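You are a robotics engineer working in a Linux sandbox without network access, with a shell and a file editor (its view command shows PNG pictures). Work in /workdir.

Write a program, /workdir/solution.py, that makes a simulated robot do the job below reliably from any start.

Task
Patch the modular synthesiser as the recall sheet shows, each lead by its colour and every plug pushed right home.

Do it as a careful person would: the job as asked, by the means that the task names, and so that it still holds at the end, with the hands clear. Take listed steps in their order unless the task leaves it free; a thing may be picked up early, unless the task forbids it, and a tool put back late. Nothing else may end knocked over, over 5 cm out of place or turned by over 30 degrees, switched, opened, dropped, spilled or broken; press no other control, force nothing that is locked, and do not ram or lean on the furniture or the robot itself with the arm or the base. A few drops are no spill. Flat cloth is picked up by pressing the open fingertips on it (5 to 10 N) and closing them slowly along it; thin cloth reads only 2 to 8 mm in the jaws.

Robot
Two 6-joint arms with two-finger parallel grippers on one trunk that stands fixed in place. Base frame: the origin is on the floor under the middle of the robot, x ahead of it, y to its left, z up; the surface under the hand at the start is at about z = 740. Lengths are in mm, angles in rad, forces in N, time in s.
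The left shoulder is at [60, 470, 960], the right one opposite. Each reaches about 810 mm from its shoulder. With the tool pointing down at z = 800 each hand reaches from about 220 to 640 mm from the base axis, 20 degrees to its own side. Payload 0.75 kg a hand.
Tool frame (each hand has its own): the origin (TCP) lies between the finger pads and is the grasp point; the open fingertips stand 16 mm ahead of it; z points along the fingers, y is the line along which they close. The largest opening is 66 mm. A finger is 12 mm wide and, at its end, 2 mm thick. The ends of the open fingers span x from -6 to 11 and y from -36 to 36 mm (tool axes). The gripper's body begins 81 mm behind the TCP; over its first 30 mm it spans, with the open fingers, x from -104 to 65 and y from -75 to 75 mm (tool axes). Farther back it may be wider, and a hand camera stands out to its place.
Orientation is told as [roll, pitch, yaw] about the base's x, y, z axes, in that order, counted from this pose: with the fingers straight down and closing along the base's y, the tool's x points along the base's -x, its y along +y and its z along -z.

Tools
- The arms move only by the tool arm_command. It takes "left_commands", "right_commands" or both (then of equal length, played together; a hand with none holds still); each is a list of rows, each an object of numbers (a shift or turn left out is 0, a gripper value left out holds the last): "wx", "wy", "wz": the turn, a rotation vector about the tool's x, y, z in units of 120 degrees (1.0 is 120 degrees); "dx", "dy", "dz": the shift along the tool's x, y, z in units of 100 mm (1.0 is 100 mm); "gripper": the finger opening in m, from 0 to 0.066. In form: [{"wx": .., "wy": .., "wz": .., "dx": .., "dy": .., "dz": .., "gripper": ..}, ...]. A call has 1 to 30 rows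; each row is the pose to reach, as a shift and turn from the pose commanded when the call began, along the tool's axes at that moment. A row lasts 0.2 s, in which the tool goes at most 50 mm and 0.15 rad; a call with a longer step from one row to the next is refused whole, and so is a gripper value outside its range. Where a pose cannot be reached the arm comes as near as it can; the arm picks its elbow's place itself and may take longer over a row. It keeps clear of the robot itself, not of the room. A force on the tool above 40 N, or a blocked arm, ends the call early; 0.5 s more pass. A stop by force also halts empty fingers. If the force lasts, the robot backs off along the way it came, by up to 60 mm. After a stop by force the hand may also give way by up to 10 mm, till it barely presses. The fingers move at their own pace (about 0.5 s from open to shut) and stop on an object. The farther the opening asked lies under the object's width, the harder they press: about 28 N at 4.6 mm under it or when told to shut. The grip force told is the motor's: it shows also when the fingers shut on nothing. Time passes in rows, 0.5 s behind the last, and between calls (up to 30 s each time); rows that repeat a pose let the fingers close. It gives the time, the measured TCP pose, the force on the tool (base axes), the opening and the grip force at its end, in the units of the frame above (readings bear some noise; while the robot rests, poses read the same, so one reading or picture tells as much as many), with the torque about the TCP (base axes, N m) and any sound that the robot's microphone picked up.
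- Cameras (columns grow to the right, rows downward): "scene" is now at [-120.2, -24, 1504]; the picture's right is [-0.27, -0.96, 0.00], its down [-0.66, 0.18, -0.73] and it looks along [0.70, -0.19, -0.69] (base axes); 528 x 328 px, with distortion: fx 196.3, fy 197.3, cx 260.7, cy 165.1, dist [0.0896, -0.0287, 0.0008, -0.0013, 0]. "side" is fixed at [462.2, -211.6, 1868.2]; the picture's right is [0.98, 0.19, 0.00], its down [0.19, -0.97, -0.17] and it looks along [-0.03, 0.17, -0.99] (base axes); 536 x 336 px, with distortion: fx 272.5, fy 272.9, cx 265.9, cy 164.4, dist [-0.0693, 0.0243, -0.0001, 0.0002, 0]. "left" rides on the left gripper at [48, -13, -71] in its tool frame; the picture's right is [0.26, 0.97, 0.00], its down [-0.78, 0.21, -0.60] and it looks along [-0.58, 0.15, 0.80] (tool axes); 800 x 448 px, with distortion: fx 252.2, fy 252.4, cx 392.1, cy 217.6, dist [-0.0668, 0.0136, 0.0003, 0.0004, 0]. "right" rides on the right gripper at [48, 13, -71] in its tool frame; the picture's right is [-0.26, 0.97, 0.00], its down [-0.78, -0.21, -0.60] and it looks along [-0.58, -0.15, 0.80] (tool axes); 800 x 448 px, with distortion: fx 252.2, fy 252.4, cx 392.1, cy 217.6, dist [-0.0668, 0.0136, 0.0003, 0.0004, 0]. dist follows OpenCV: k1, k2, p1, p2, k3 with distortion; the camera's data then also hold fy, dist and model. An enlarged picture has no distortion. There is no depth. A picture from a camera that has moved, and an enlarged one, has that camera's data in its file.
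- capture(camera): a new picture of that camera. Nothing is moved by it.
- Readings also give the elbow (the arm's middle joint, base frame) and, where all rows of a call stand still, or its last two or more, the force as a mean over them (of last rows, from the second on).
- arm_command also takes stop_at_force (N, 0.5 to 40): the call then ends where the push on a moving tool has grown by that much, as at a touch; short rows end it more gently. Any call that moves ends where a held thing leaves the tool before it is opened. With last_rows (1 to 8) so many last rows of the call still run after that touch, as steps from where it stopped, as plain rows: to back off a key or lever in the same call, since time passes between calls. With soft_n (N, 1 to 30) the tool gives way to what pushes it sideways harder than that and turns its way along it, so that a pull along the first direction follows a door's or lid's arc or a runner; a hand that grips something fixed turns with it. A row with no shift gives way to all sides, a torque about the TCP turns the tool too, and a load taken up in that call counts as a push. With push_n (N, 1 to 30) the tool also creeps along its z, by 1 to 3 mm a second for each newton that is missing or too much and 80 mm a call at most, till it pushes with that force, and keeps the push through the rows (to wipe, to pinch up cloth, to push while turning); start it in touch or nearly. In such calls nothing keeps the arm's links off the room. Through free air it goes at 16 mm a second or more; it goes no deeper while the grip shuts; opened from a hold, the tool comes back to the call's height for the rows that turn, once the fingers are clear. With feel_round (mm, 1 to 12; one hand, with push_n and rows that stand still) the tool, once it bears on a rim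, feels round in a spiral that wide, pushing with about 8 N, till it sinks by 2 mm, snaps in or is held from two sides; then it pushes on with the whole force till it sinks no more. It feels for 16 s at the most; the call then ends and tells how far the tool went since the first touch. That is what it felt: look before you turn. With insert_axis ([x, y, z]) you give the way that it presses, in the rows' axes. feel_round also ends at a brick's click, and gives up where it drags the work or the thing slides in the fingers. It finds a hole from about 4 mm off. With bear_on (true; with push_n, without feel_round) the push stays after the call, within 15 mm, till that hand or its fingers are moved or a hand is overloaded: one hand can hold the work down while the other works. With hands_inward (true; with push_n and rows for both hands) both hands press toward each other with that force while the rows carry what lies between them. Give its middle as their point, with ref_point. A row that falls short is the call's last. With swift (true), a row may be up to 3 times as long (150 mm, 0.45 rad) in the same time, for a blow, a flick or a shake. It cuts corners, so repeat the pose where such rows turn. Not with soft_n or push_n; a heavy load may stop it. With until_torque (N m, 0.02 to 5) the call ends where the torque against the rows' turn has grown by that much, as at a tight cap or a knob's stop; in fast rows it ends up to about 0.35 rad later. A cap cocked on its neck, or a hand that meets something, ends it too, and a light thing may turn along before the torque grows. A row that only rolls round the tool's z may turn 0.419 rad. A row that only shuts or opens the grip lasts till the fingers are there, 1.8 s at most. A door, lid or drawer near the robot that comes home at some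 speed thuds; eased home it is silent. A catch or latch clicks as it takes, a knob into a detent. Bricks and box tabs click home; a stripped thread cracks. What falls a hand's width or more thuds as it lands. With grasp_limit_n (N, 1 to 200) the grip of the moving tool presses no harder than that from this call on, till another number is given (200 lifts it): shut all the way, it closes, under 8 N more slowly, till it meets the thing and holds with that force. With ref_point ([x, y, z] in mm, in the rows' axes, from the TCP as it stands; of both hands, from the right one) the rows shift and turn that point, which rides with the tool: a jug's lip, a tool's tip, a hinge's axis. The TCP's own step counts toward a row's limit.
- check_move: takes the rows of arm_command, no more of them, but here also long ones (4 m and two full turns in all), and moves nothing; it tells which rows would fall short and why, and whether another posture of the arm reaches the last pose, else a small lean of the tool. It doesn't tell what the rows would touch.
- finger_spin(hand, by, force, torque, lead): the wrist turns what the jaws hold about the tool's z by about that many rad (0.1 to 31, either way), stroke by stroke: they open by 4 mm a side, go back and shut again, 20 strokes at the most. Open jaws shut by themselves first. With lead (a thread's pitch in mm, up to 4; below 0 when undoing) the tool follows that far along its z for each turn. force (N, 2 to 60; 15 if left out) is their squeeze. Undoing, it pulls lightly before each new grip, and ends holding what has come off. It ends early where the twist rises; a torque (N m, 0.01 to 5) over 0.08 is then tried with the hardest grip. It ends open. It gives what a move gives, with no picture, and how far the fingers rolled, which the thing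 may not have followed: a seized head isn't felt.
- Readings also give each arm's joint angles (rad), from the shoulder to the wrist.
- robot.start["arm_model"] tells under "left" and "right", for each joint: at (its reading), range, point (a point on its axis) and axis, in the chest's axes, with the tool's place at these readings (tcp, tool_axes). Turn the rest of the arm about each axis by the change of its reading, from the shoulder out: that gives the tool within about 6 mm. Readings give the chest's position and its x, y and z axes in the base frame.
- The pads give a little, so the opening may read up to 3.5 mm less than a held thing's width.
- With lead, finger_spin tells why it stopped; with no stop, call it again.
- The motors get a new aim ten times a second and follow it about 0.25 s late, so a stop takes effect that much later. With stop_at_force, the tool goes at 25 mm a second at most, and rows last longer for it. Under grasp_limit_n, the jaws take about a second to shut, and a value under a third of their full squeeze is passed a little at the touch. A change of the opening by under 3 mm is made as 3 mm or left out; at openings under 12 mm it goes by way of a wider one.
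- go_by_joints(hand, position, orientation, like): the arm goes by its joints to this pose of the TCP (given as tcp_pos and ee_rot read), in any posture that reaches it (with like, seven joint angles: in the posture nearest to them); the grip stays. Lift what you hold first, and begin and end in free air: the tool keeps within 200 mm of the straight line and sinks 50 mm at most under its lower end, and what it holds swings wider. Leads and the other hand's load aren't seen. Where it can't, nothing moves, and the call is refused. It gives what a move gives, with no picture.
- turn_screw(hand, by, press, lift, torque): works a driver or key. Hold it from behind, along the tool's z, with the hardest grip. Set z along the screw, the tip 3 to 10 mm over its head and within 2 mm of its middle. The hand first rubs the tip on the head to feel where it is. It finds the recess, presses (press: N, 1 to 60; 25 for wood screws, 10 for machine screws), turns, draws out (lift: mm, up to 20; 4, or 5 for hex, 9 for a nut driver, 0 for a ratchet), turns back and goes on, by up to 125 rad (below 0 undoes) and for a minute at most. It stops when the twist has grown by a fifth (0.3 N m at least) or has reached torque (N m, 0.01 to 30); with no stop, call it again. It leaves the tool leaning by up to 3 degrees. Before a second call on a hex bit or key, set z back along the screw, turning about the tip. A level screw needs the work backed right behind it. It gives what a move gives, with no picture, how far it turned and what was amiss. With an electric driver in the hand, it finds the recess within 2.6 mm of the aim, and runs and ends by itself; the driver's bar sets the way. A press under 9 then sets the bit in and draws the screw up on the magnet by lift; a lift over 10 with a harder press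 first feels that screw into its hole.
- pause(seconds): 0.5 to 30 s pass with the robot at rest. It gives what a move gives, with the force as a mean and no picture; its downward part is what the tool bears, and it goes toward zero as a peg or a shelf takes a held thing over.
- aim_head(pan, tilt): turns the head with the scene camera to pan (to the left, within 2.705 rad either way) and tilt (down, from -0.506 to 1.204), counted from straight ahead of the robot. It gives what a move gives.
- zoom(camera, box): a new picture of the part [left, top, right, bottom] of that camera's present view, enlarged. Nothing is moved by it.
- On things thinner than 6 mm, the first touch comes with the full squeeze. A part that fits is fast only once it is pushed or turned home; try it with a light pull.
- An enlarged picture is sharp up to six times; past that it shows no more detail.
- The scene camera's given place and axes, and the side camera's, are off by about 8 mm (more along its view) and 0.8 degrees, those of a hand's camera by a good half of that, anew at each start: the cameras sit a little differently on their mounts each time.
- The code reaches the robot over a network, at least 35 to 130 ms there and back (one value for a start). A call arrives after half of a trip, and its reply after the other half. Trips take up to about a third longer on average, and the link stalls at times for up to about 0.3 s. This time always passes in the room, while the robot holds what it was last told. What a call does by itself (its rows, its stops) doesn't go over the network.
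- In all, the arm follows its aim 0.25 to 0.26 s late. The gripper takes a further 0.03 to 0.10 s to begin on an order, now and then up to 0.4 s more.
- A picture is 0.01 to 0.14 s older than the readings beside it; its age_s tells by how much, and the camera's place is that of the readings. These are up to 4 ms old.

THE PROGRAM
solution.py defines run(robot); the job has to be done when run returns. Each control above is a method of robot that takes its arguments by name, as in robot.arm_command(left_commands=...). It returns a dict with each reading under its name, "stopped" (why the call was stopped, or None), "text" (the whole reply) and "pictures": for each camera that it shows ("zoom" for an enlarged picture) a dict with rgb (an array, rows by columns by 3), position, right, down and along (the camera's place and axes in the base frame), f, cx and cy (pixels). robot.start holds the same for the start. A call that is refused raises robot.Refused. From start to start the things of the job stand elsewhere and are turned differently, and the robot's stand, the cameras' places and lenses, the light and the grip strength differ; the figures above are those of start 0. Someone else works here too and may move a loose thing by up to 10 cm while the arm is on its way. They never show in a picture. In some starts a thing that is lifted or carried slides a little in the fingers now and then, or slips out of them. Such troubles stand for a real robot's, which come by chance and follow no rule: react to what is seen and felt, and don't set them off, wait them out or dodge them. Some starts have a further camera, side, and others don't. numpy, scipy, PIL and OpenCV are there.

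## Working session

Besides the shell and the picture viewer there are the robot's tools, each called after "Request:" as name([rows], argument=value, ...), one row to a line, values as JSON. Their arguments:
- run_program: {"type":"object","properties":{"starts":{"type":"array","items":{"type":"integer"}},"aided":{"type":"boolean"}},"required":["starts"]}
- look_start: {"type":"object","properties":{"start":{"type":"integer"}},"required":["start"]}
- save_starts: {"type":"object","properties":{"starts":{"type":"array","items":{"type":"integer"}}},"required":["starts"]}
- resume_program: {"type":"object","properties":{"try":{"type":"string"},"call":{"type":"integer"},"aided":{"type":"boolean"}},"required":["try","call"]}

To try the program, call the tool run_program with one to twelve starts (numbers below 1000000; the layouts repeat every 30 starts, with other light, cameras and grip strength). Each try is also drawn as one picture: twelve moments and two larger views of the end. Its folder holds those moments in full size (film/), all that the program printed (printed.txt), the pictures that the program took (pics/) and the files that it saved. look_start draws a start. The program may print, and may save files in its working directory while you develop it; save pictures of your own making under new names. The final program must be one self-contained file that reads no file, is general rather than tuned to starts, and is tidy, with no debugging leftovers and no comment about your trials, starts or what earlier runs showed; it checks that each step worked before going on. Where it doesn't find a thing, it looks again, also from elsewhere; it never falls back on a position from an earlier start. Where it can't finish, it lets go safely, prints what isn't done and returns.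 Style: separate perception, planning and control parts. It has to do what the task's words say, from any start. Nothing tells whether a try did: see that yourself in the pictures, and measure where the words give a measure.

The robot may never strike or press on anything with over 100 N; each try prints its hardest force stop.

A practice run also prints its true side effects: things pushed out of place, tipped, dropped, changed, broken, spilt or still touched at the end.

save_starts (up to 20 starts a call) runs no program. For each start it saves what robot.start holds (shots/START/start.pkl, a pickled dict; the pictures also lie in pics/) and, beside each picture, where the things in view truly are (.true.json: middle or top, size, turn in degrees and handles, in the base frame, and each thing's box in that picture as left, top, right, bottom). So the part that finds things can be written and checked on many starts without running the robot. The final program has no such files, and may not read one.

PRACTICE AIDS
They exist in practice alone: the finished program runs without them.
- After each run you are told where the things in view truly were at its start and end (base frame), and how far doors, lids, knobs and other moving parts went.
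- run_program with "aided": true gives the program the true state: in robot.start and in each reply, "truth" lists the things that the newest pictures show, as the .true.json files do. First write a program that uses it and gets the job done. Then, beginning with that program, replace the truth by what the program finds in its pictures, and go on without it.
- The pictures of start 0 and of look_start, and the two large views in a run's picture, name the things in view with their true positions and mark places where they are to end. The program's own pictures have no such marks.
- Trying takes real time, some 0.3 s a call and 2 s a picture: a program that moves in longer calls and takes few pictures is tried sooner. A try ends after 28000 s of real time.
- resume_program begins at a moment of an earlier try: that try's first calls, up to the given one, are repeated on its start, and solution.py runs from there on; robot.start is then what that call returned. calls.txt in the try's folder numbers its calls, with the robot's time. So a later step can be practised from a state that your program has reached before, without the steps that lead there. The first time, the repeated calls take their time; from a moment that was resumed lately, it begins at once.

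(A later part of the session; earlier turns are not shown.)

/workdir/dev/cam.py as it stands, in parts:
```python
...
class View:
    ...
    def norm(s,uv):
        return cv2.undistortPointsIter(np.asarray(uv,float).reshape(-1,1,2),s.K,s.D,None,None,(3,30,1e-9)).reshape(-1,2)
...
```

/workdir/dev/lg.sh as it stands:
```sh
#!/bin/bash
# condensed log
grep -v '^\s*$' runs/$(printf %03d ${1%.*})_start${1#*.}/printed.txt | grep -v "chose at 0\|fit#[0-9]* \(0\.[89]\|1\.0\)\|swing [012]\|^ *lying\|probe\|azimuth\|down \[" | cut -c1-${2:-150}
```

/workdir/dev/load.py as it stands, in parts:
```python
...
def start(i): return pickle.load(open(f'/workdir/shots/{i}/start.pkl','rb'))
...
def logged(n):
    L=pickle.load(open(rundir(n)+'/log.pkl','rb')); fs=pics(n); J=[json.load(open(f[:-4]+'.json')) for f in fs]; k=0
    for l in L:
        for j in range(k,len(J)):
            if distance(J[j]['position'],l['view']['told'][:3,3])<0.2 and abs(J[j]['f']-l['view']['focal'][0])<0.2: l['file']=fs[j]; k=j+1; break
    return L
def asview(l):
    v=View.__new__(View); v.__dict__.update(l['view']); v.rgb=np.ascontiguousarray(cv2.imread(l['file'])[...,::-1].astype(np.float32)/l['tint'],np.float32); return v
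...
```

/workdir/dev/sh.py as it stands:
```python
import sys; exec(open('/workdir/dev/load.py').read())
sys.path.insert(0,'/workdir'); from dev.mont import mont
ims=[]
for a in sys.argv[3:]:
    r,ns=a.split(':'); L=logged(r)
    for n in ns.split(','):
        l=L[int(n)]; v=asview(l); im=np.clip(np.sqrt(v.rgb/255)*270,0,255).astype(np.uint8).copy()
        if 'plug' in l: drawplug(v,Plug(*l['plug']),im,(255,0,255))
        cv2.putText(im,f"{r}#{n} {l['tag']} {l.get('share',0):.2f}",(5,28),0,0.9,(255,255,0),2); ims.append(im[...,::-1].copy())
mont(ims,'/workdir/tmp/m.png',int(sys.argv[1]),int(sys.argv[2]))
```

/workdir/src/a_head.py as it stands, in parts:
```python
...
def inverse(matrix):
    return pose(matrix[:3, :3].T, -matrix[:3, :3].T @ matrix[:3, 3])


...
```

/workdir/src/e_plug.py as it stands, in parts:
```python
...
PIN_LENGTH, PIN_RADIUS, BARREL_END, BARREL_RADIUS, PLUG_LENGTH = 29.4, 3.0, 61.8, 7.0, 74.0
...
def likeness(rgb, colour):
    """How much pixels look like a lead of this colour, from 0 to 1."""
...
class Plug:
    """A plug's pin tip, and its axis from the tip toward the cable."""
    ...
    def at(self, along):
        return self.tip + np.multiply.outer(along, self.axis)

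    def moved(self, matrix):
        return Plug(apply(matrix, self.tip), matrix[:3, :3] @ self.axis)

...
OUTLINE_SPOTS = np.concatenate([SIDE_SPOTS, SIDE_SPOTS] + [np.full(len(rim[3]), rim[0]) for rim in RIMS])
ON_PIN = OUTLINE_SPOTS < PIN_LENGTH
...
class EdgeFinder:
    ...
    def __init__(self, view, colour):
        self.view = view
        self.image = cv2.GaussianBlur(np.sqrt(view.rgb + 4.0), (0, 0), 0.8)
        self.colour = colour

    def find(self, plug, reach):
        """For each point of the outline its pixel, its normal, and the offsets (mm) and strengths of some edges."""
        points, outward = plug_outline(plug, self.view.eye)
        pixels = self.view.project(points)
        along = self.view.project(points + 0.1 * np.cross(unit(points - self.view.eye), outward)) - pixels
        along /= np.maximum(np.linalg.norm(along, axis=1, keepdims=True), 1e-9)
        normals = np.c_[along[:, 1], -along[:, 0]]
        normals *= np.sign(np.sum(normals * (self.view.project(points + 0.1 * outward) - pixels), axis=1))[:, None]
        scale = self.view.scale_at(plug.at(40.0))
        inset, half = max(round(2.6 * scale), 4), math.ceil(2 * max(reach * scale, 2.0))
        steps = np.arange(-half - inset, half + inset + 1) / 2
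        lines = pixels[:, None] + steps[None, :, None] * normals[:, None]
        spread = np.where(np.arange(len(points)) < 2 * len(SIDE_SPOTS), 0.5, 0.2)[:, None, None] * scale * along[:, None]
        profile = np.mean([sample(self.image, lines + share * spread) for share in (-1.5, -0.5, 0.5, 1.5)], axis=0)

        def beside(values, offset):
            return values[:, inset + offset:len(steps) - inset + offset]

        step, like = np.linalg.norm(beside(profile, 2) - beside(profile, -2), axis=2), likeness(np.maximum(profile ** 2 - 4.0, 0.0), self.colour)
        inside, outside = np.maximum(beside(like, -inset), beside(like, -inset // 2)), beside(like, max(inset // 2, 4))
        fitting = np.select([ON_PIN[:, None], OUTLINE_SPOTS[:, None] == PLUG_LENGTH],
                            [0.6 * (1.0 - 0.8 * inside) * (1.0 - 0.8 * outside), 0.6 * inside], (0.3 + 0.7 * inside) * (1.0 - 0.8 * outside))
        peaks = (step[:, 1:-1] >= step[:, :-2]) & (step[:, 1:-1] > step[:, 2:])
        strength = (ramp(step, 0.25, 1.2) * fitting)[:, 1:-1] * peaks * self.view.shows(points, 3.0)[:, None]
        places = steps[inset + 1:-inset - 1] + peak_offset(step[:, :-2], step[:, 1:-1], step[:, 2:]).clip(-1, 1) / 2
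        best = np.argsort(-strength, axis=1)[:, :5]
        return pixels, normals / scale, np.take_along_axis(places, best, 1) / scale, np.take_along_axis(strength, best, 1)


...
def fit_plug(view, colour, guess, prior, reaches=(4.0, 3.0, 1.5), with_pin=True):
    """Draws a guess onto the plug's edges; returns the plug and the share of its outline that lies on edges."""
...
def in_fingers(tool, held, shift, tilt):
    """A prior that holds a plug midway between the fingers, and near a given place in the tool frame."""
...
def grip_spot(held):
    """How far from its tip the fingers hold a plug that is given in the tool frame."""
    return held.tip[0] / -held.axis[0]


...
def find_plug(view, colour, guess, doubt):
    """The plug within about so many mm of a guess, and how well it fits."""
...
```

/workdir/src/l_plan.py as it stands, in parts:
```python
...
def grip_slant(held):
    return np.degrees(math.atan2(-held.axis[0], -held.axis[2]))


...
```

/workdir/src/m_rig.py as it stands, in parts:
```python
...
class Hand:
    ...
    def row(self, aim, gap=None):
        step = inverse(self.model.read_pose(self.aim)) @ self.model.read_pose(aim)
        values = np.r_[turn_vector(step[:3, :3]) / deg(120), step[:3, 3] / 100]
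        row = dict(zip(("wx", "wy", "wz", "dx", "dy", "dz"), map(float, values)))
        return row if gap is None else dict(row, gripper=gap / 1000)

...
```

View /workdir/tmp/m.png

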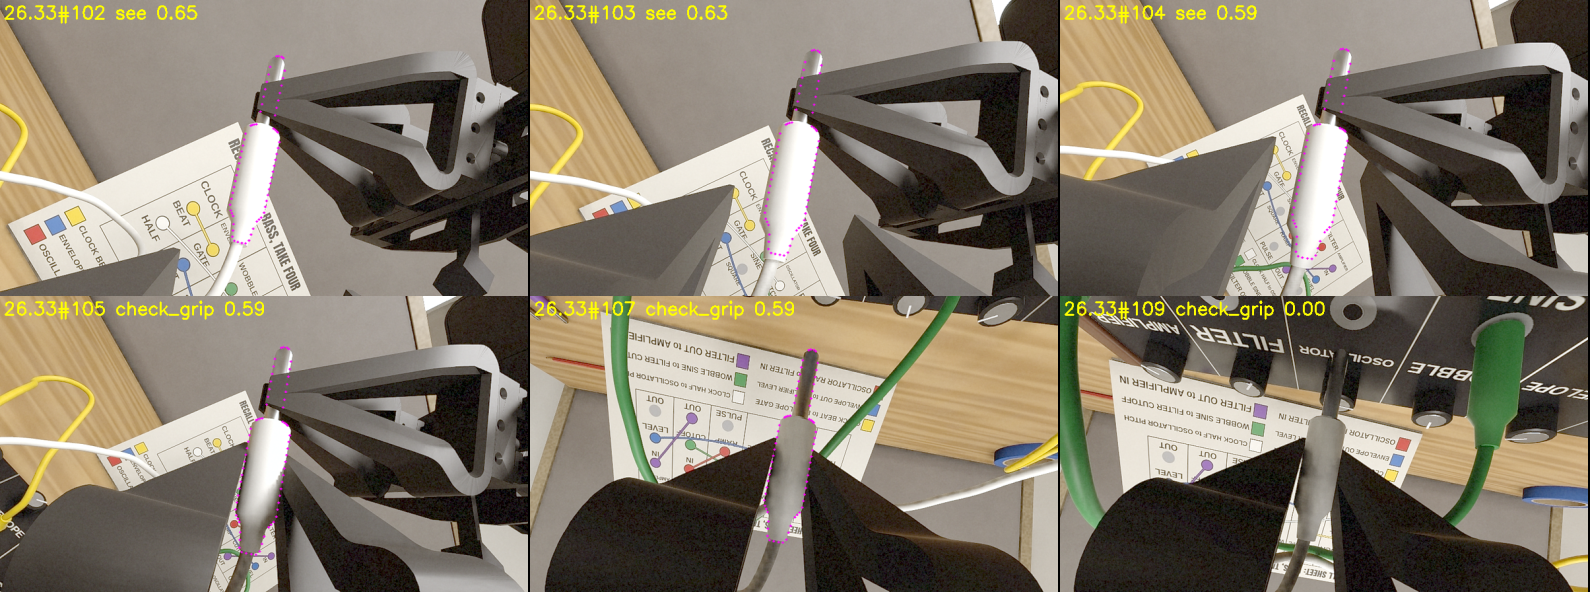

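```bash
cd /workdir; dev/lg.sh 26.31 | sed 's/^ *//' | sed -n '/patch_lead yellow/,$p' | tr '\n' '|' | cut -c1-2600; echo; grep -n "pick left yellow" -A8 runs/026_start31/printed.txt | head -12; python3 - <<'E'
exec(open('/workdir/dev/load.py').read())
L=logged('26.31'); print([(i,l['tag'][:5],l.get('side',l.get('cam'))[0],int(l['t'])) for i,l in enumerate(L) if i>44])
E
```

```text
>patch_lead yellow left t=243 c=141|plan yellow [('right', 0), ('right', 2)]|>pick left yellow t=246 c=142|grip#50 left 1.5 0.84|grip#50 left 4.0 0.92|holds at 11.3 slant -94.3 [0.2 0.6] 3.6|grip#51 left 0.3 0.29|grip#51 left 4.0 0.69|grip#51 left 10.0 0.91|holds at 6.8 slant -113.7 [ 0.9 -5. ] 3.6|>lift left t=258 c=153|HEARD heard: thud|plan yellow [('right', 0), ('right', 2)]|>hang left t=269 c=156|grip#52 left 0.3 0.21|setback: the yellow plug does not show in the left hand|>recover yellow t=272 c=162|grip#55 left 0.3 0.12|grip#55 left 10.0 0.23|setback: the yellow plug does not show in the left hand|plan yellow [('right', 0), ('right', 2)]|>hang left t=272 c=163|grip#56 left 0.3 0.16|grip#56 left 4.0 0.25|setback: the yellow plug does not show in the left hand|>recover yellow t=276 c=169|grip#59 left 0.3 0.15|grip#59 left 4.0 0.26|setback: the yellow plug does not show in the left hand|plan yellow [('right', 0), ('right', 2)]|>hang left t=276 c=170|grip#60 left 0.3 0.15|setback: the yellow plug does not show in the left hand|>recover yellow t=280 c=176|grip#63 left 0.3 0.15|grip#63 left 10.0 0.23|setback: the yellow plug does not show in the left hand|plan yellow [('right', 0), ('right', 2)]|>hang left t=280 c=177|grip#64 left 0.3 0.19|setback: the yellow plug does not show in the left hand|>recover yellow t=283 c=183|grip#67 left 0.3 0.23|setback: the yellow plug does not show in the left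 hand|plan yellow [('right', 0), ('right', 2)]|>hang left t=283 c=184|grip#68 left 0.3 0.23|setback: the yellow plug does not show in the left hand|FAILED 286.7 Setback('the yellow plug does not show in the left hand') ['run:1937', 'work:1887', 'patch_lead:1869', 'advance:1847', 'check_grip:1548']|seated 2 t 286.7|

91:  >pick left yellow t=246 c=142
92-    chose at 0.02
93-    fit#47 0.93 [ 2.  -1.7  1.1] 0.1
94-    fit#48 0.93 [ 0.1  0.1 -0.9] 0.2
95-    fit#49 0.94 [-0.2 -0.  -0.2] 0.5
96-    down [ 1.  -1.2  0.8] [ 0.6 -0.2  1. ]
97-    grip#50 left 1.5 0.84
98-    grip#50 left 4.0 0.92
99-    holds at 11.3 slant -94.3 [0.2 0.6] 3.6
[(45, 'surve', 'r', 239), (46, 'surve', 'r', 242), (47, 'see', 'l', 248), (48, 'see', 'l', 250), (49, 'see', 'l', 252), (50, 'check', 'l', 254), (51, 'check', 'l', 257), (52, 'check', 'l', 272), (53, 'snap', 's', 272), (54, 'snap', 's', 272), (55, 'check', 'l', 272), (56, 'check', 'l', 276), (57, 'snap', 's', 276), (58, 'snap', 's', 276), (59, 'check', 'l', 276), (60, 'check', 'l', 279), (61, 'snap', 's', 279), (62, 'snap', 's', 279), (63, 'check', 'l', 279), (64, 'check', 'l', 283), (65, 'snap', 's', 283), (66, 'snap', 's', 283), (67, 'check', 'l', 283), (68, 'check', 'l', 286), (69, 'snap', 's', 286), (70, 'snap', 's', 286), (71, 'snap', 's', 286), (72, 'snap', 's', 286)]
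```

```bash
cd /workdir; python3 dev/sh.py 3 530 26.31:47,49,50,51,52,54
```

```text
(no output)
```

View /workdir/tmp/m.png

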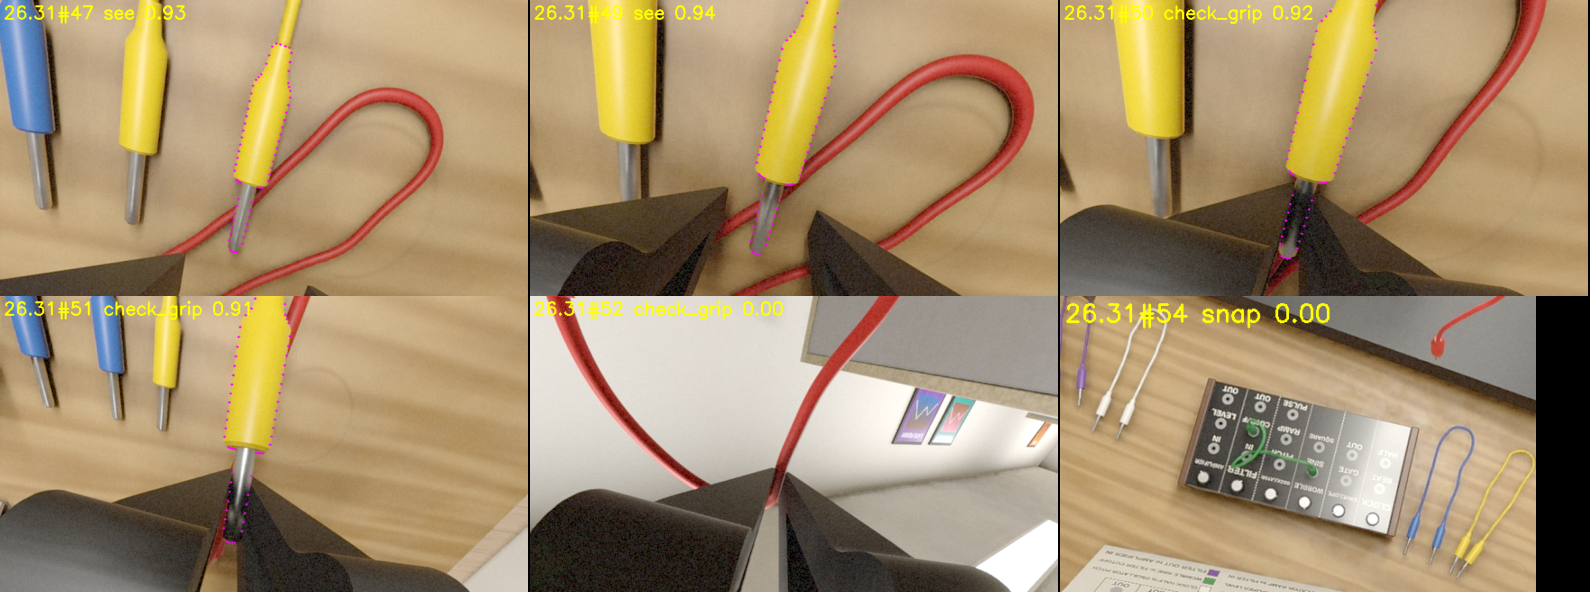

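```bash
cd /workdir; sed -n 217,232p runs/026_start32/calls.txt | cut -c1-420; dev/lg.sh 26.32 | sed 's/^ *//' | sed -n '/setback/,$p' | tr '\n' '|' | cut -c1-2600; echo;echo; dev/lg.sh 26.35 | sed 's/^ *//' | sed -n '/patch_lead white/,$p' | tr '\n' '|' | cut -c1-2600
```

```text
217 335.6 s arm_command
218 335.7 s zoom
219 337.8 s arm_command
220 337.9 s capture
221 337.9 s zoom
222 338.0 s capture
223 338.1 s zoom
224 338.2 s zoom
225 339.1 s arm_command
226 339.9 s arm_command
227 340.7 s arm_command
228 345.6 s arm_command
229 347.8 s arm_command
230 347.9 s zoom
231 354.8 s arm_command
232 359.0 s arm_command
setback: a free move was cut short (None)|>recover yellow t=338 c=223|grip#67 left 0.3 0.95|holds at 14.9 slant -90.2 [0.3 7.6] 5.0|setback: the right hand was stopped (None)|STOPPED stopped in row 9 (right hand): the arm was blocked; the commanded pose is now the measured one|setback: a free move was cut short (stopped in row 9 (right hand): the arm was blocked; the commanded pose is now the measured one)|plan yellow [('right', 2)]|>hand_over left yellow t=346 c=228|handover [ 253.3   65.7 1007.3] [-0.7  0.6  0.4]|grip#68 left 0.3 0.91|holds at 15.0 slant -90.3 [0.3 7.7] 5.0|fit#70 0.79 [ 1.9  0.8 -1.2] 0.4|grip#72 right 1.5 0.77|holds at 48.1 slant 50.8 [0.1 5.1] 12.1|grip#73 right 0.3 0.93|holds at 48.0 slant 50.8 [0.  5.2] 12.1|plan yellow [('right', 2)]|>insert right yellow 2 t=374 c=246|grip#74 right 0.3 0.95|holds at 47.9 slant 51.1 [0.1 5.4] 12.1|jack 0.00 [0. 0. 0.]|jack 0.00 [0. 0. 0.]|setback: ENVELOPE GATE does not show where it should|>recover yellow t=385 c=258|grip#79 right 0.3 0.90|holds at 47.9 slant 51.2 [0.  5.4] 12.4|plan yellow [('right', 2)]|>insert right yellow 2 t=385 c=259|grip#80 right 0.3 0.93|holds at 47.8 slant 51.5 [0.1 5.5] 12.1|jack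 0.00 [0. 0. 0.]|jack 0.00 [0. 0. 0.]|setback: ENVELOPE GATE does not show where it should|>recover yellow t=396 c=271|grip#85 right 0.3 0.94|holds at 47.8 slant 51.4 [-0.   5.6] 12.4|plan yellow [('right', 2)]|>insert right yellow 2 t=396 c=272|chose at 1.24|grip#86 right 0.3 0.92|holds at 47.7 slant 51.4 [0.  5.6] 12.4|jack 0.00 [0. 0. 0.]|jack 0.00 [0. 0. 0.]|setback: ENVELOPE GATE does not show where it should|>recover yellow t=406 c=284|grip#91 right 0.3 0.93|holds at 47.7 slant 51.4 [0.  5.6] 12.4|plan yellow [('right', 2)]|>insert right yellow 2 t=406 c=285|chose at 1.43|grip#92 right 0.3 0.93|holds at 47.7 slant 51.5 [0.  5.7] 12.4|jack 0.00 [0. 0. 0.]|jack 0.00 [0. 0. 0.]|setback: ENVELOPE GATE does not show where it should|FAILED 416.7 Setback('ENVELOPE GATE does not show where it should') ['run:1937', 'work:1887', 'patch_lead:1869', 'advance:1840', 'insert:1730', 'see_j|seated 3 t 416.7|


>patch_lead white right t=361 c=235|plan white [('left', 1), ('right', 6)]|>pick right white t=364 c=236|grip#81 right 1.5 0.90|holds at 15.0 slant -90.7 [0.1 8. ] 4.8|grip#82 right 0.3 0.91|holds at 15.0 slant -90.9 [0.1 8.2] 4.8|>lift right t=376 c=248|plan white [('left', 1), ('right', 6)]|>hand_over right white t=388 c=251|chose at 1.36|handover [ 326.    62.6 1408.7] [-1.   0.1 -0.1]|grip#83 right 0.3 0.75|holds at 15.0 slant -90.9 [0.1 8. ] 4.8|fit#84 0.78 [-0.   8.9  1.2] 4.3|fit#85 0.66 [ 2.  -3.7 -1. ] 3.0|fit#86 0.55 [-0.3 -2.   0.3] 0.9|setback: the white plug is not where the left hand looked for it|>recover white t=406 c=265|grip#89 right 0.3 0.87|holds at 14.9 slant -90.6 [0.1 7.9] 4.8|plan white [('left', 1), ('right', 6)]|>hand_over right white t=415 c=269|handover [ 322.3  -68.8 1403.2] [-0.9  0.3 -0.3]|grip#90 right 0.3 0.88|holds at 14.9 slant -90.3 [0.2 7.8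] 4.8|fit#93 0.76 [-0.6 -1.9  0.2] 0.1|grip#94 left 1.5 0.70|holds at 48.7 slant 51.4 [-0.   6.1] 12.2|grip#95 left 0.3 0.61|holds at 48.7 slant 51.4 [-0.1  5.9] 12.2|plan white [('left', 1), ('right', 6)]|>hang left t=437 c=284|grip#96 left 0.3 0.40|setback: the white plug does not show in the left hand|>recover white t=441 c=290|grip#99 left 0.3 0.43|setback: the white plug does not show in the left hand|plan white [('left', 1), ('right', 6)]|>hang left t=441 c=291|grip#100 left 0.3 0.41|setback: the white plug does not show in the left hand|>recover white t=444 c=297|grip#103 left 0.3 0.45|setback: the white plug does not show in the left hand|plan white [('left', 1), ('right', 6)]|>hang left t=444 c=298|grip#104 left 0.3 0.41|setback: the white plug does not show in the left hand|>recover white t=447 c=304|grip#107 left 0.3 0.41|setback: the white plug does not show in the left hand|plan white [('left', 1), ('right', 6)]|>hang left t=447 c=305|chose at 1.04|grip#108 left 0.3 0.40|setback: the white plug does not show in the left hand|FAILED 449.8 Setback('the white plug does not show in the left hand') ['run:1937', 'work:1887', 'patch_lead:1869', 'advance:1847', 'check_grip:1548']|seated 4 t 449.8|
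```

```bash
cd /workdir; python3 dev/sh.py 3 530 26.32:64,65,66,75,77,78 26.35:84,86,96
```

```text
(no output)
```

View /workdir/tmp/m.png

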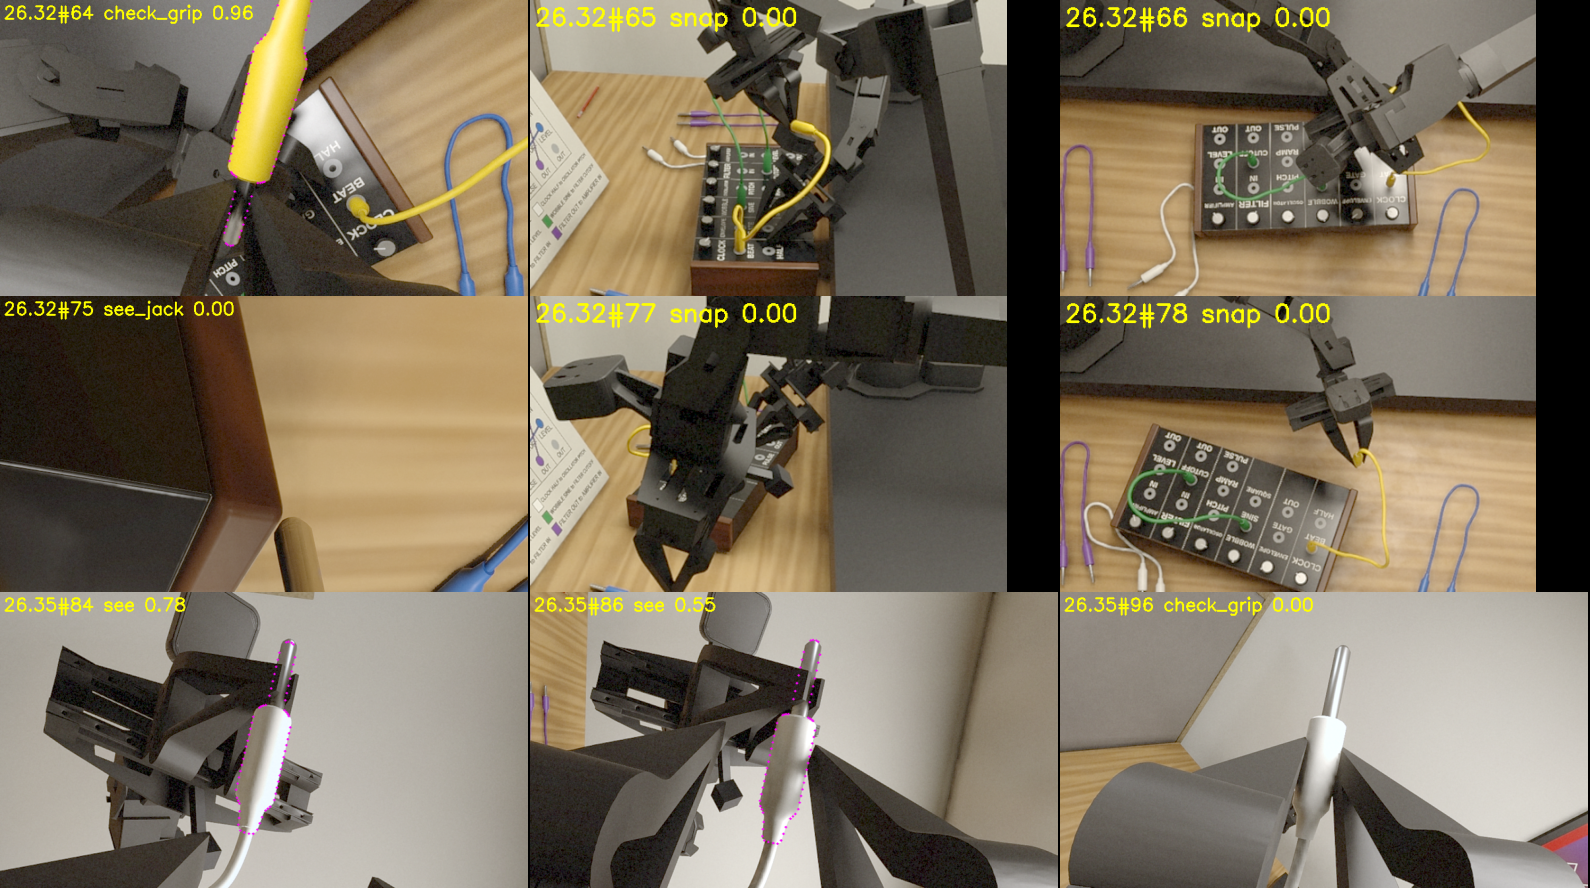

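```bash
cd /workdir; cat > solution.py <<'E'
def run(robot):
    print(robot.start["text"][:1500])
E
```

```text
(no output)
```

Request:
resume_program(try="026_start32", call=219)

```text
start 32: the program ran to its end; ended at 338 s after 0 calls; force stops 0; side effects: modular case is still touched; modular yellow lead a is still touched; picture: runs/027_start32/film.png
truly, at the start (base frame, mm): yellow patch lead middle [316.0, 280.0, 743.0]; yellow patch plug middle [443.0, 302.0, 747.0], turned 90.0 degrees; yellow patch plug middle [443.0, 257.0, 747.0], turned 90.0 degrees; white patch lead middle [456.0, -288.0, 746.0]; white patch plug middle [573.0, -255.0, 747.0], turned 62.0 degrees; white patch plug middle [552.0, -294.0, 747.0], turned 62.0 degrees; blue patch lead middle [379.0, 201.0, 743.0]; blue patch plug middle [506.0, 190.0, 747.0], turned 75.0 degrees; blue patch plug middle [494.0, 146.0, 747.0], turned 75.0 degrees; green patch lead middle [333.0, -256.0, 743.0]; green patch plug middle [460.0, -253.0, 747.0], turned 81.0 degrees; green patch plug middle [453.0, -297.0, 747.0], turned 85.0 degrees; red patch lead middle [308.0, 405.0, 743.0]; red patch plug middle [435.0, 395.0, 747.0], turned 75.0 degrees; red patch plug middle [423.0, 351.0, 747.0], turned 75.0 degrees; purple patch lead middle [338.0, -448.0, 743.0]
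truly, at the end (base frame, mm): yellow patch lead middle [268.0, 150.0, 931.0]; yellow patch plug middle [239.0, 61.0, 992.0], turned 23.0 degrees; yellow patch plug middle [312.0, 86.0, 808.0], turned 103.0 degrees; white patch lead middle [394.0, -259.0, 744.0]; white patch plug middle [521.0, -268.0, 747.0], turned 44.0 degrees; white patch plug middle [476.0, -311.0, 747.0], turned 35.0 degrees; blue patch lead middle [379.0, 201.0, 743.0]; blue patch plug middle [506.0, 190.0, 747.0], turned 75.0 degrees; blue patch plug middle [494.0, 146.0, 747.0], turned 75.0 degrees; green patch lead middle [333.0, -112.0, 913.0]; green patch plug middle [286.0, -140.0, 808.0], turned -162.0 degrees; green patch plug middle [320.0, -26.0, 808.0], turned 89.0 degrees; red patch lead middle [308.0, 405.0, 743.0]; red patch plug middle [435.0, 395.0, 747.0], turned 75.0 degrees; red patch plug middle [423.0, 351.0, 747.0], turned 75.0 degrees; purple patch lead middle [338.0, -448.0, 743.0]
t: 337.8
left_tcp_pos: [257.8, 48.8, 999.1]
left_ee_rot: [-0.361, 0.257, -0.944]
left_contact_force: [1.4, 3.6, 5.4]
left_moment: [0.02, -0.05, -0.02]
left_finger_gap: 5.0
left_grip_force: 29.3
left_joint angles: [0.977, 0.539, 0.0, 1.056, 0.377, 1.778, 0.113]
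left_elbow: [175.0, 300.2, 1187.1]
right_tcp_pos: [277.1, 56.4, 823.4]
right_ee_rot: [-0.089, -0.929, 0.661]
right_contact_force: [-1.1, -0.4, 7.3]
right_moment: [0.38, -0.46, 0.05]
right_finger_gap: 36.3
right_grip_force: 0.0
right_joint angles: [1.391, 0.689, 0.0, 1.663, -1.492, 0.642, 1.993]
right_elbow: [102.0, -237.1, 1154.0]
right hand out of reach, approached as far as the arm can: row 1 (row 1: the arm would meet the robot's body; short by 14.0 mm and 0.017 rad)
right joints allow a turn about the tool's z of: [0.0, -0.175]
chest position: [-0.2, -0.1, 960.1]
chest axes: [[1.0, 0.0, 0.0001], [0.0, 1.0, 0.0], [-0.0001, 0.0, 1.0]]
```

```bash
cd /workdir; cat > tmp/white.py <<'E'
exec(open('/workdir/dev/load.py').read())
for r in ('26.31','26.32','26.33','26.35'):
    L=logged(r)
    for i,l in enumerate(L):
        if l['tag']=='see' and l['up']=='hand_over':
            g=Plug(*l['guess']); T=l['tool']; row=[]
            for m in L[i:i+4]:
                if 'plug' in m: row.append(str(((Plug(*m['plug']).at(45.)-g.at(45.))@T[:3,:3]).round(1)))
            print(r,i,l['colour'],int(g.at(45.)[2]),*row)
E
python3 tmp/white.py
```

```text
26.31 24 green 1405 [ 4.  -1.5 -5.3] [ 3.5 -0.6 -2.9] [ 3.3 -0.2 -2.8] [ 5.1 -5.3 -4.8]
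26.32 36 green 1017 [-0.6 -1.2 -1.3] [-0.5 -1.1 -0.6] [-0.2 -1.3 -0.7] [-0.1 -0.5 -1.2]
26.32 69 yellow 1012 [ 2.2  2.6 -4.9] [ 1.9  2.3 -2.5] [ 1.5  2.5 -0.8] [ 1.5  2.  -0.4]
26.33 43 green 1031 [ 0.8 -2.2 -2.2] [ 0.6 -2.2 -0.9] [ 0.8 -2.1  0. ] [ 0.7 -1.5  0.2]
26.33 73 yellow 1042 [ 1.2  2.2 -4.1] [ 1.6  1.7 -2.9] [ 1.7  1.8 -1.9] [ 1.3  2.2 -1.7]
26.33 102 white 1064 [-2.2 -1.3  9.2] [-1.  -0.8  7.2] [-1.1 -0.7  4.9] [ 1.6 -0.7 -1.8]
26.35 35 green 1006 [-0.6 -1.7 -3.7] [-1.2 -2.1 -2.2] [-1.1 -2.1 -1.2] [-0.8 -1.5 -1. ]
26.35 64 yellow 993 [ 1.  -2.6 -2.4] [ 1.  -3.  -1.6] [ 2.  -2.1 -0.9] [ 2.  -1.2 -1.4]
26.35 84 white 1408 [ 4.7 -0.1 -7.6] [ 4.4 -0.7 -3.4] [ 3.2 -0.1 -1.9]
26.35 91 white 1406 [ 5.4 -2.6 -7.4] [ 4.7 -2.  -4.4] [ 3.6 -1.5 -2.8] [ 3.2 -1.2 -1.6]
```

```bash
cd /workdir; python3 - <<'E'
def sub(f,a,b,n=1):
    s=open(f).read(); assert s.count(a)>=1,(f,a); open(f,'w').write(s.replace(a,b,n))
sub('src/e_plug.py','''        step, like = np.linalg.norm(beside(profile, 2) - beside(profile, -2), axis=2), likeness(np.maximum(profile ** 2 - 4.0, 0.0), self.colour)
        inside, outside = np.maximum(beside(like, -inset), beside(like, -inset // 2)), beside(like, max(inset // 2, 4))
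        fitting = np.select([ON_PIN[:, None], OUTLINE_SPOTS[:, None] == PLUG_LENGTH],
                            [0.6 * (1.0 - 0.8 * inside) * (1.0 - 0.8 * outside), 0.6 * inside], (0.3 + 0.7 * inside) * (1.0 - 0.8 * outside))
''','''        step = np.linalg.norm(beside(profile, 2) - beside(profile, -2), axis=2)
        like = likeness(np.maximum(profile ** 2 - 4.0, 0.0), self.colour)
        inside, outside = np.maximum(beside(like, -inset), beside(like, -inset // 2)), beside(like, max(inset // 2, 4))
        unlike_inside, unlike_outside = 1.0 - self.rarity * inside, 1.0 - self.rarity * outside
        fitting = np.select([ON_PIN[:, None], OUTLINE_SPOTS[:, None] == PLUG_LENGTH],
                            [0.6 * unlike_inside * unlike_outside, 0.6 * inside], (0.3 + 0.7 * inside) * unlike_outside)
''')
sub('src/e_plug.py','''        self.colour = colour
''','''        self.colour = colour
        self.rarity = WR if colour == "white" else 0.8  # walls, paper and pins look white too
''')
E
cat > tmp/white.py <<'E'
exec(open('/workdir/dev/load.py').read())
cases=[]
for r in ('26.33','26.35'):
    L=logged(r); held={}
    for i,l in enumerate(L):
        if l.get('colour')=='white' and l['tag']=='check_grip': held[l['side']]=Plug(*l['plug']).moved(inverse(l['tool']))
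        if i>80 and (l.get('colour')=='white' or l['tag']=='check_grip' and 'plug' not in l) and i<111: cases.append((r,i,l,held.get(l['side'])))
for r,i,l,h in cases:
    v=asview(l); out=[]
    for WR in (0.8,0.3,0.0):
        if l['tag']=='check_grip':
            g=h.moved(l['tool']); p,s=fit_plug(v,'white',g,in_fingers(l['tool'],h,4.,0.1),(4.,3.,1.5)); q=p.moved(inverse(l['tool']))
            out.append(f'{s:.2f} {grip_spot(q):5.1f} {grip_slant(q):6.1f} {q.at(grip_spot(q))[2]:5.1f}')
        else:
            g=Plug(*l['guess']); p,s=find_plug(v,'white',g,l['doubt']); d=(p.at(45.)-Plug(*l['plug']).at(45.))@l['tool'][:3,:3]
            out.append(f'{s:.2f} {d[0]:5.1f} {d[1]:6.1f} {d[2]:5.1f}')
    print(r,i,l['tag'][:5],' | '.join(out))
E
python3 tmp/white.py
```

```text
26.33 85 see 0.92   0.0    0.0   0.0 | 0.93   0.0   -0.0  -0.0 | 0.93  -0.0   -0.0   0.0
26.33 86 see 0.88   0.0    0.0   0.0 | 0.89  -0.0   -0.0   0.1 | 0.89  -0.0   -0.0   0.1
26.33 87 see 0.91   0.0    0.0   0.0 | 0.92  -0.0   -0.0   0.0 | 0.93  -0.0   -0.0   0.0
26.33 88 check 0.88  14.2  -90.4   9.7 | 0.88  14.2  -90.4   9.7 | 0.89  14.2  -90.4   9.6
26.33 89 check 0.90  14.2  -91.6   9.8 | 0.91  14.2  -91.6   9.8 | 0.91  14.2  -91.6   9.8
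26.33 90 check 0.79  14.2  -90.2   9.6 | 0.88  14.2  -90.2   9.6 | 0.89  14.2  -90.3   9.6
26.33 91 see_s 0.95   0.0    0.0   0.0 | 0.95   0.0   -0.0  -0.0 | 0.95   0.0   -0.0  -0.1
26.33 92 see_s 0.95   0.0    0.0   0.0 | 0.80   0.6   -0.0  -0.0 | 0.94   0.0   -0.0  -0.0
26.33 93 see_s 0.92   0.0    0.0   0.0 | 0.92  -0.0    0.0   0.0 | 0.92  -0.0    0.0  -0.0
26.33 94 see 0.88   0.0    0.0   0.0 | 0.91   0.5   -0.1  -0.5 | 0.92   0.5   -0.1  -0.5
26.33 95 see 0.71   0.0    0.0   0.0 | 0.93   0.0   -0.0  -0.1 | 0.94   0.0   -0.0  -0.1
26.33 96 check 0.80  50.7   52.0   3.4 | 0.92  51.8   50.2   2.0 | 0.92  51.8   50.3   2.0
26.33 97 check 0.87  52.0   49.8   1.8 | 0.88  52.0   49.8   1.8 | 0.88  52.0   49.8   1.8
26.33 98 check 0.75  14.2  -90.0   9.8 | 0.86  14.2  -90.0   9.8 | 0.86  14.2  -90.0   9.8
26.33 100 check 0.89  51.8   50.1   2.1 | 0.90  51.8   50.1   2.1 | 0.90  51.8   50.1   2.1
26.33 101 check 0.83  14.2  -87.9  10.6 | 0.98  14.2  -90.1   9.6 | 0.97  14.2  -90.1   9.6
26.33 102 see 0.65   0.0    0.0   0.0 | 0.84   3.0   -1.7 -13.0 | 0.84   3.0   -1.7 -13.0
26.33 103 see 0.63   0.0    0.0   0.0 | 0.67  -0.1    0.0   0.3 | 0.70  -0.0    0.0   0.1
26.33 104 see 0.59   0.0    0.0   0.0 | 0.69  -0.2    0.1   0.2 | 0.69  -0.2    0.1   0.2
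26.33 105 check 0.59  54.5   46.9  -5.0 | 0.80  54.5   46.9  -5.0 | 0.82  54.5   46.9  -5.0
26.33 106 check 0.64  54.3   46.9  -4.8 | 0.87  54.3   46.9  -4.7 | 0.90  54.3   46.9  -4.7
26.33 107 check 0.59  53.8   47.6  -3.8 | 0.89  53.9   47.6  -3.9 | 0.90  53.9   47.6  -4.0
26.33 109 check 0.61  54.0   47.5  -4.2 | 0.89  54.0   47.5  -4.3 | 0.90  54.0   47.5  -4.3
26.35 81 check 0.90  15.0  -90.7   8.0 | 0.90  15.0  -90.7   8.0 | 0.90  15.0  -90.7   8.0
26.35 82 check 0.91  15.0  -91.1   8.2 | 0.91  15.0  -91.1   8.2 | 0.91  15.0  -91.1   8.2
26.35 83 check 0.75  15.0  -90.9   8.0 | 0.76  15.0  -90.9   8.0 | 0.77  15.0  -90.9   8.0
26.35 84 see 0.78   0.0    0.0   0.0 | 0.84  -0.3    0.0   0.7 | 0.84  -0.3    0.0   0.7
26.35 85 see 0.66   0.0    0.0   0.0 | 0.83  -0.0    0.0   0.0 | 0.83  -0.0    0.0   0.0
26.35 86 see 0.55   0.0    0.0   0.0 | 0.82   0.0   -0.0  -0.0 | 0.82   0.0   -0.0  -0.0
26.35 89 check 0.87  15.0  -89.0   8.7 | 0.87  14.9  -90.5   7.9 | 0.87  14.9  -90.5   7.9
26.35 90 check 0.88  14.9  -90.1   7.9 | 0.93  14.9  -90.1   7.9 | 0.93  14.9  -90.1   7.9
26.35 91 see 0.90   0.0    0.0   0.0 | 0.90   0.0   -0.0  -0.2 | 0.91   0.1   -0.0  -0.3
26.35 92 see 0.86   0.0    0.0   0.0 | 0.89  -0.0    0.0   0.0 | 0.90   0.1   -0.0  -0.2
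26.35 93 see 0.76   0.0    0.0   0.0 | 0.85  -0.0    0.0   0.1 | 0.87  -0.0    0.0   0.1
26.35 94 check 0.70  48.6   51.4   6.1 | 0.79  48.7   51.4   6.1 | 0.79  48.7   51.4   6.1
26.35 95 check 0.62  48.6   54.6   5.7 | 0.81  48.8   51.1   5.5 | 0.83  48.8   51.1   5.5
26.35 96 check 0.41  48.8   49.9   5.8 | 0.77  48.7   51.4   5.9 | 0.78  48.7   51.5   5.9
26.35 99 check 0.43  48.7   51.5   5.9 | 0.80  48.6   51.5   6.1 | 0.80  48.6   51.6   6.2
26.35 100 check 0.43  48.3   52.0   7.2 | 0.79  48.3   52.0   7.0 | 0.80  48.3   52.0   6.9
26.35 103 check 0.48  48.2   50.8   7.6 | 0.79  48.2   52.1   7.3 | 0.80  48.2   52.1   7.2
26.35 104 check 0.44  48.3   50.7   7.3 | 0.79  48.2   52.1   7.2 | 0.81  48.2   52.1   7.2
26.35 107 check 0.45  48.3   50.6   7.2 | 0.80  48.3   52.1   7.2 | 0.82  48.3   52.1   7.1
26.35 108 check 0.44  48.2   52.1   7.2 | 0.78  48.2   52.1   7.2 | 0.79  48.3   52.1   7.2
```

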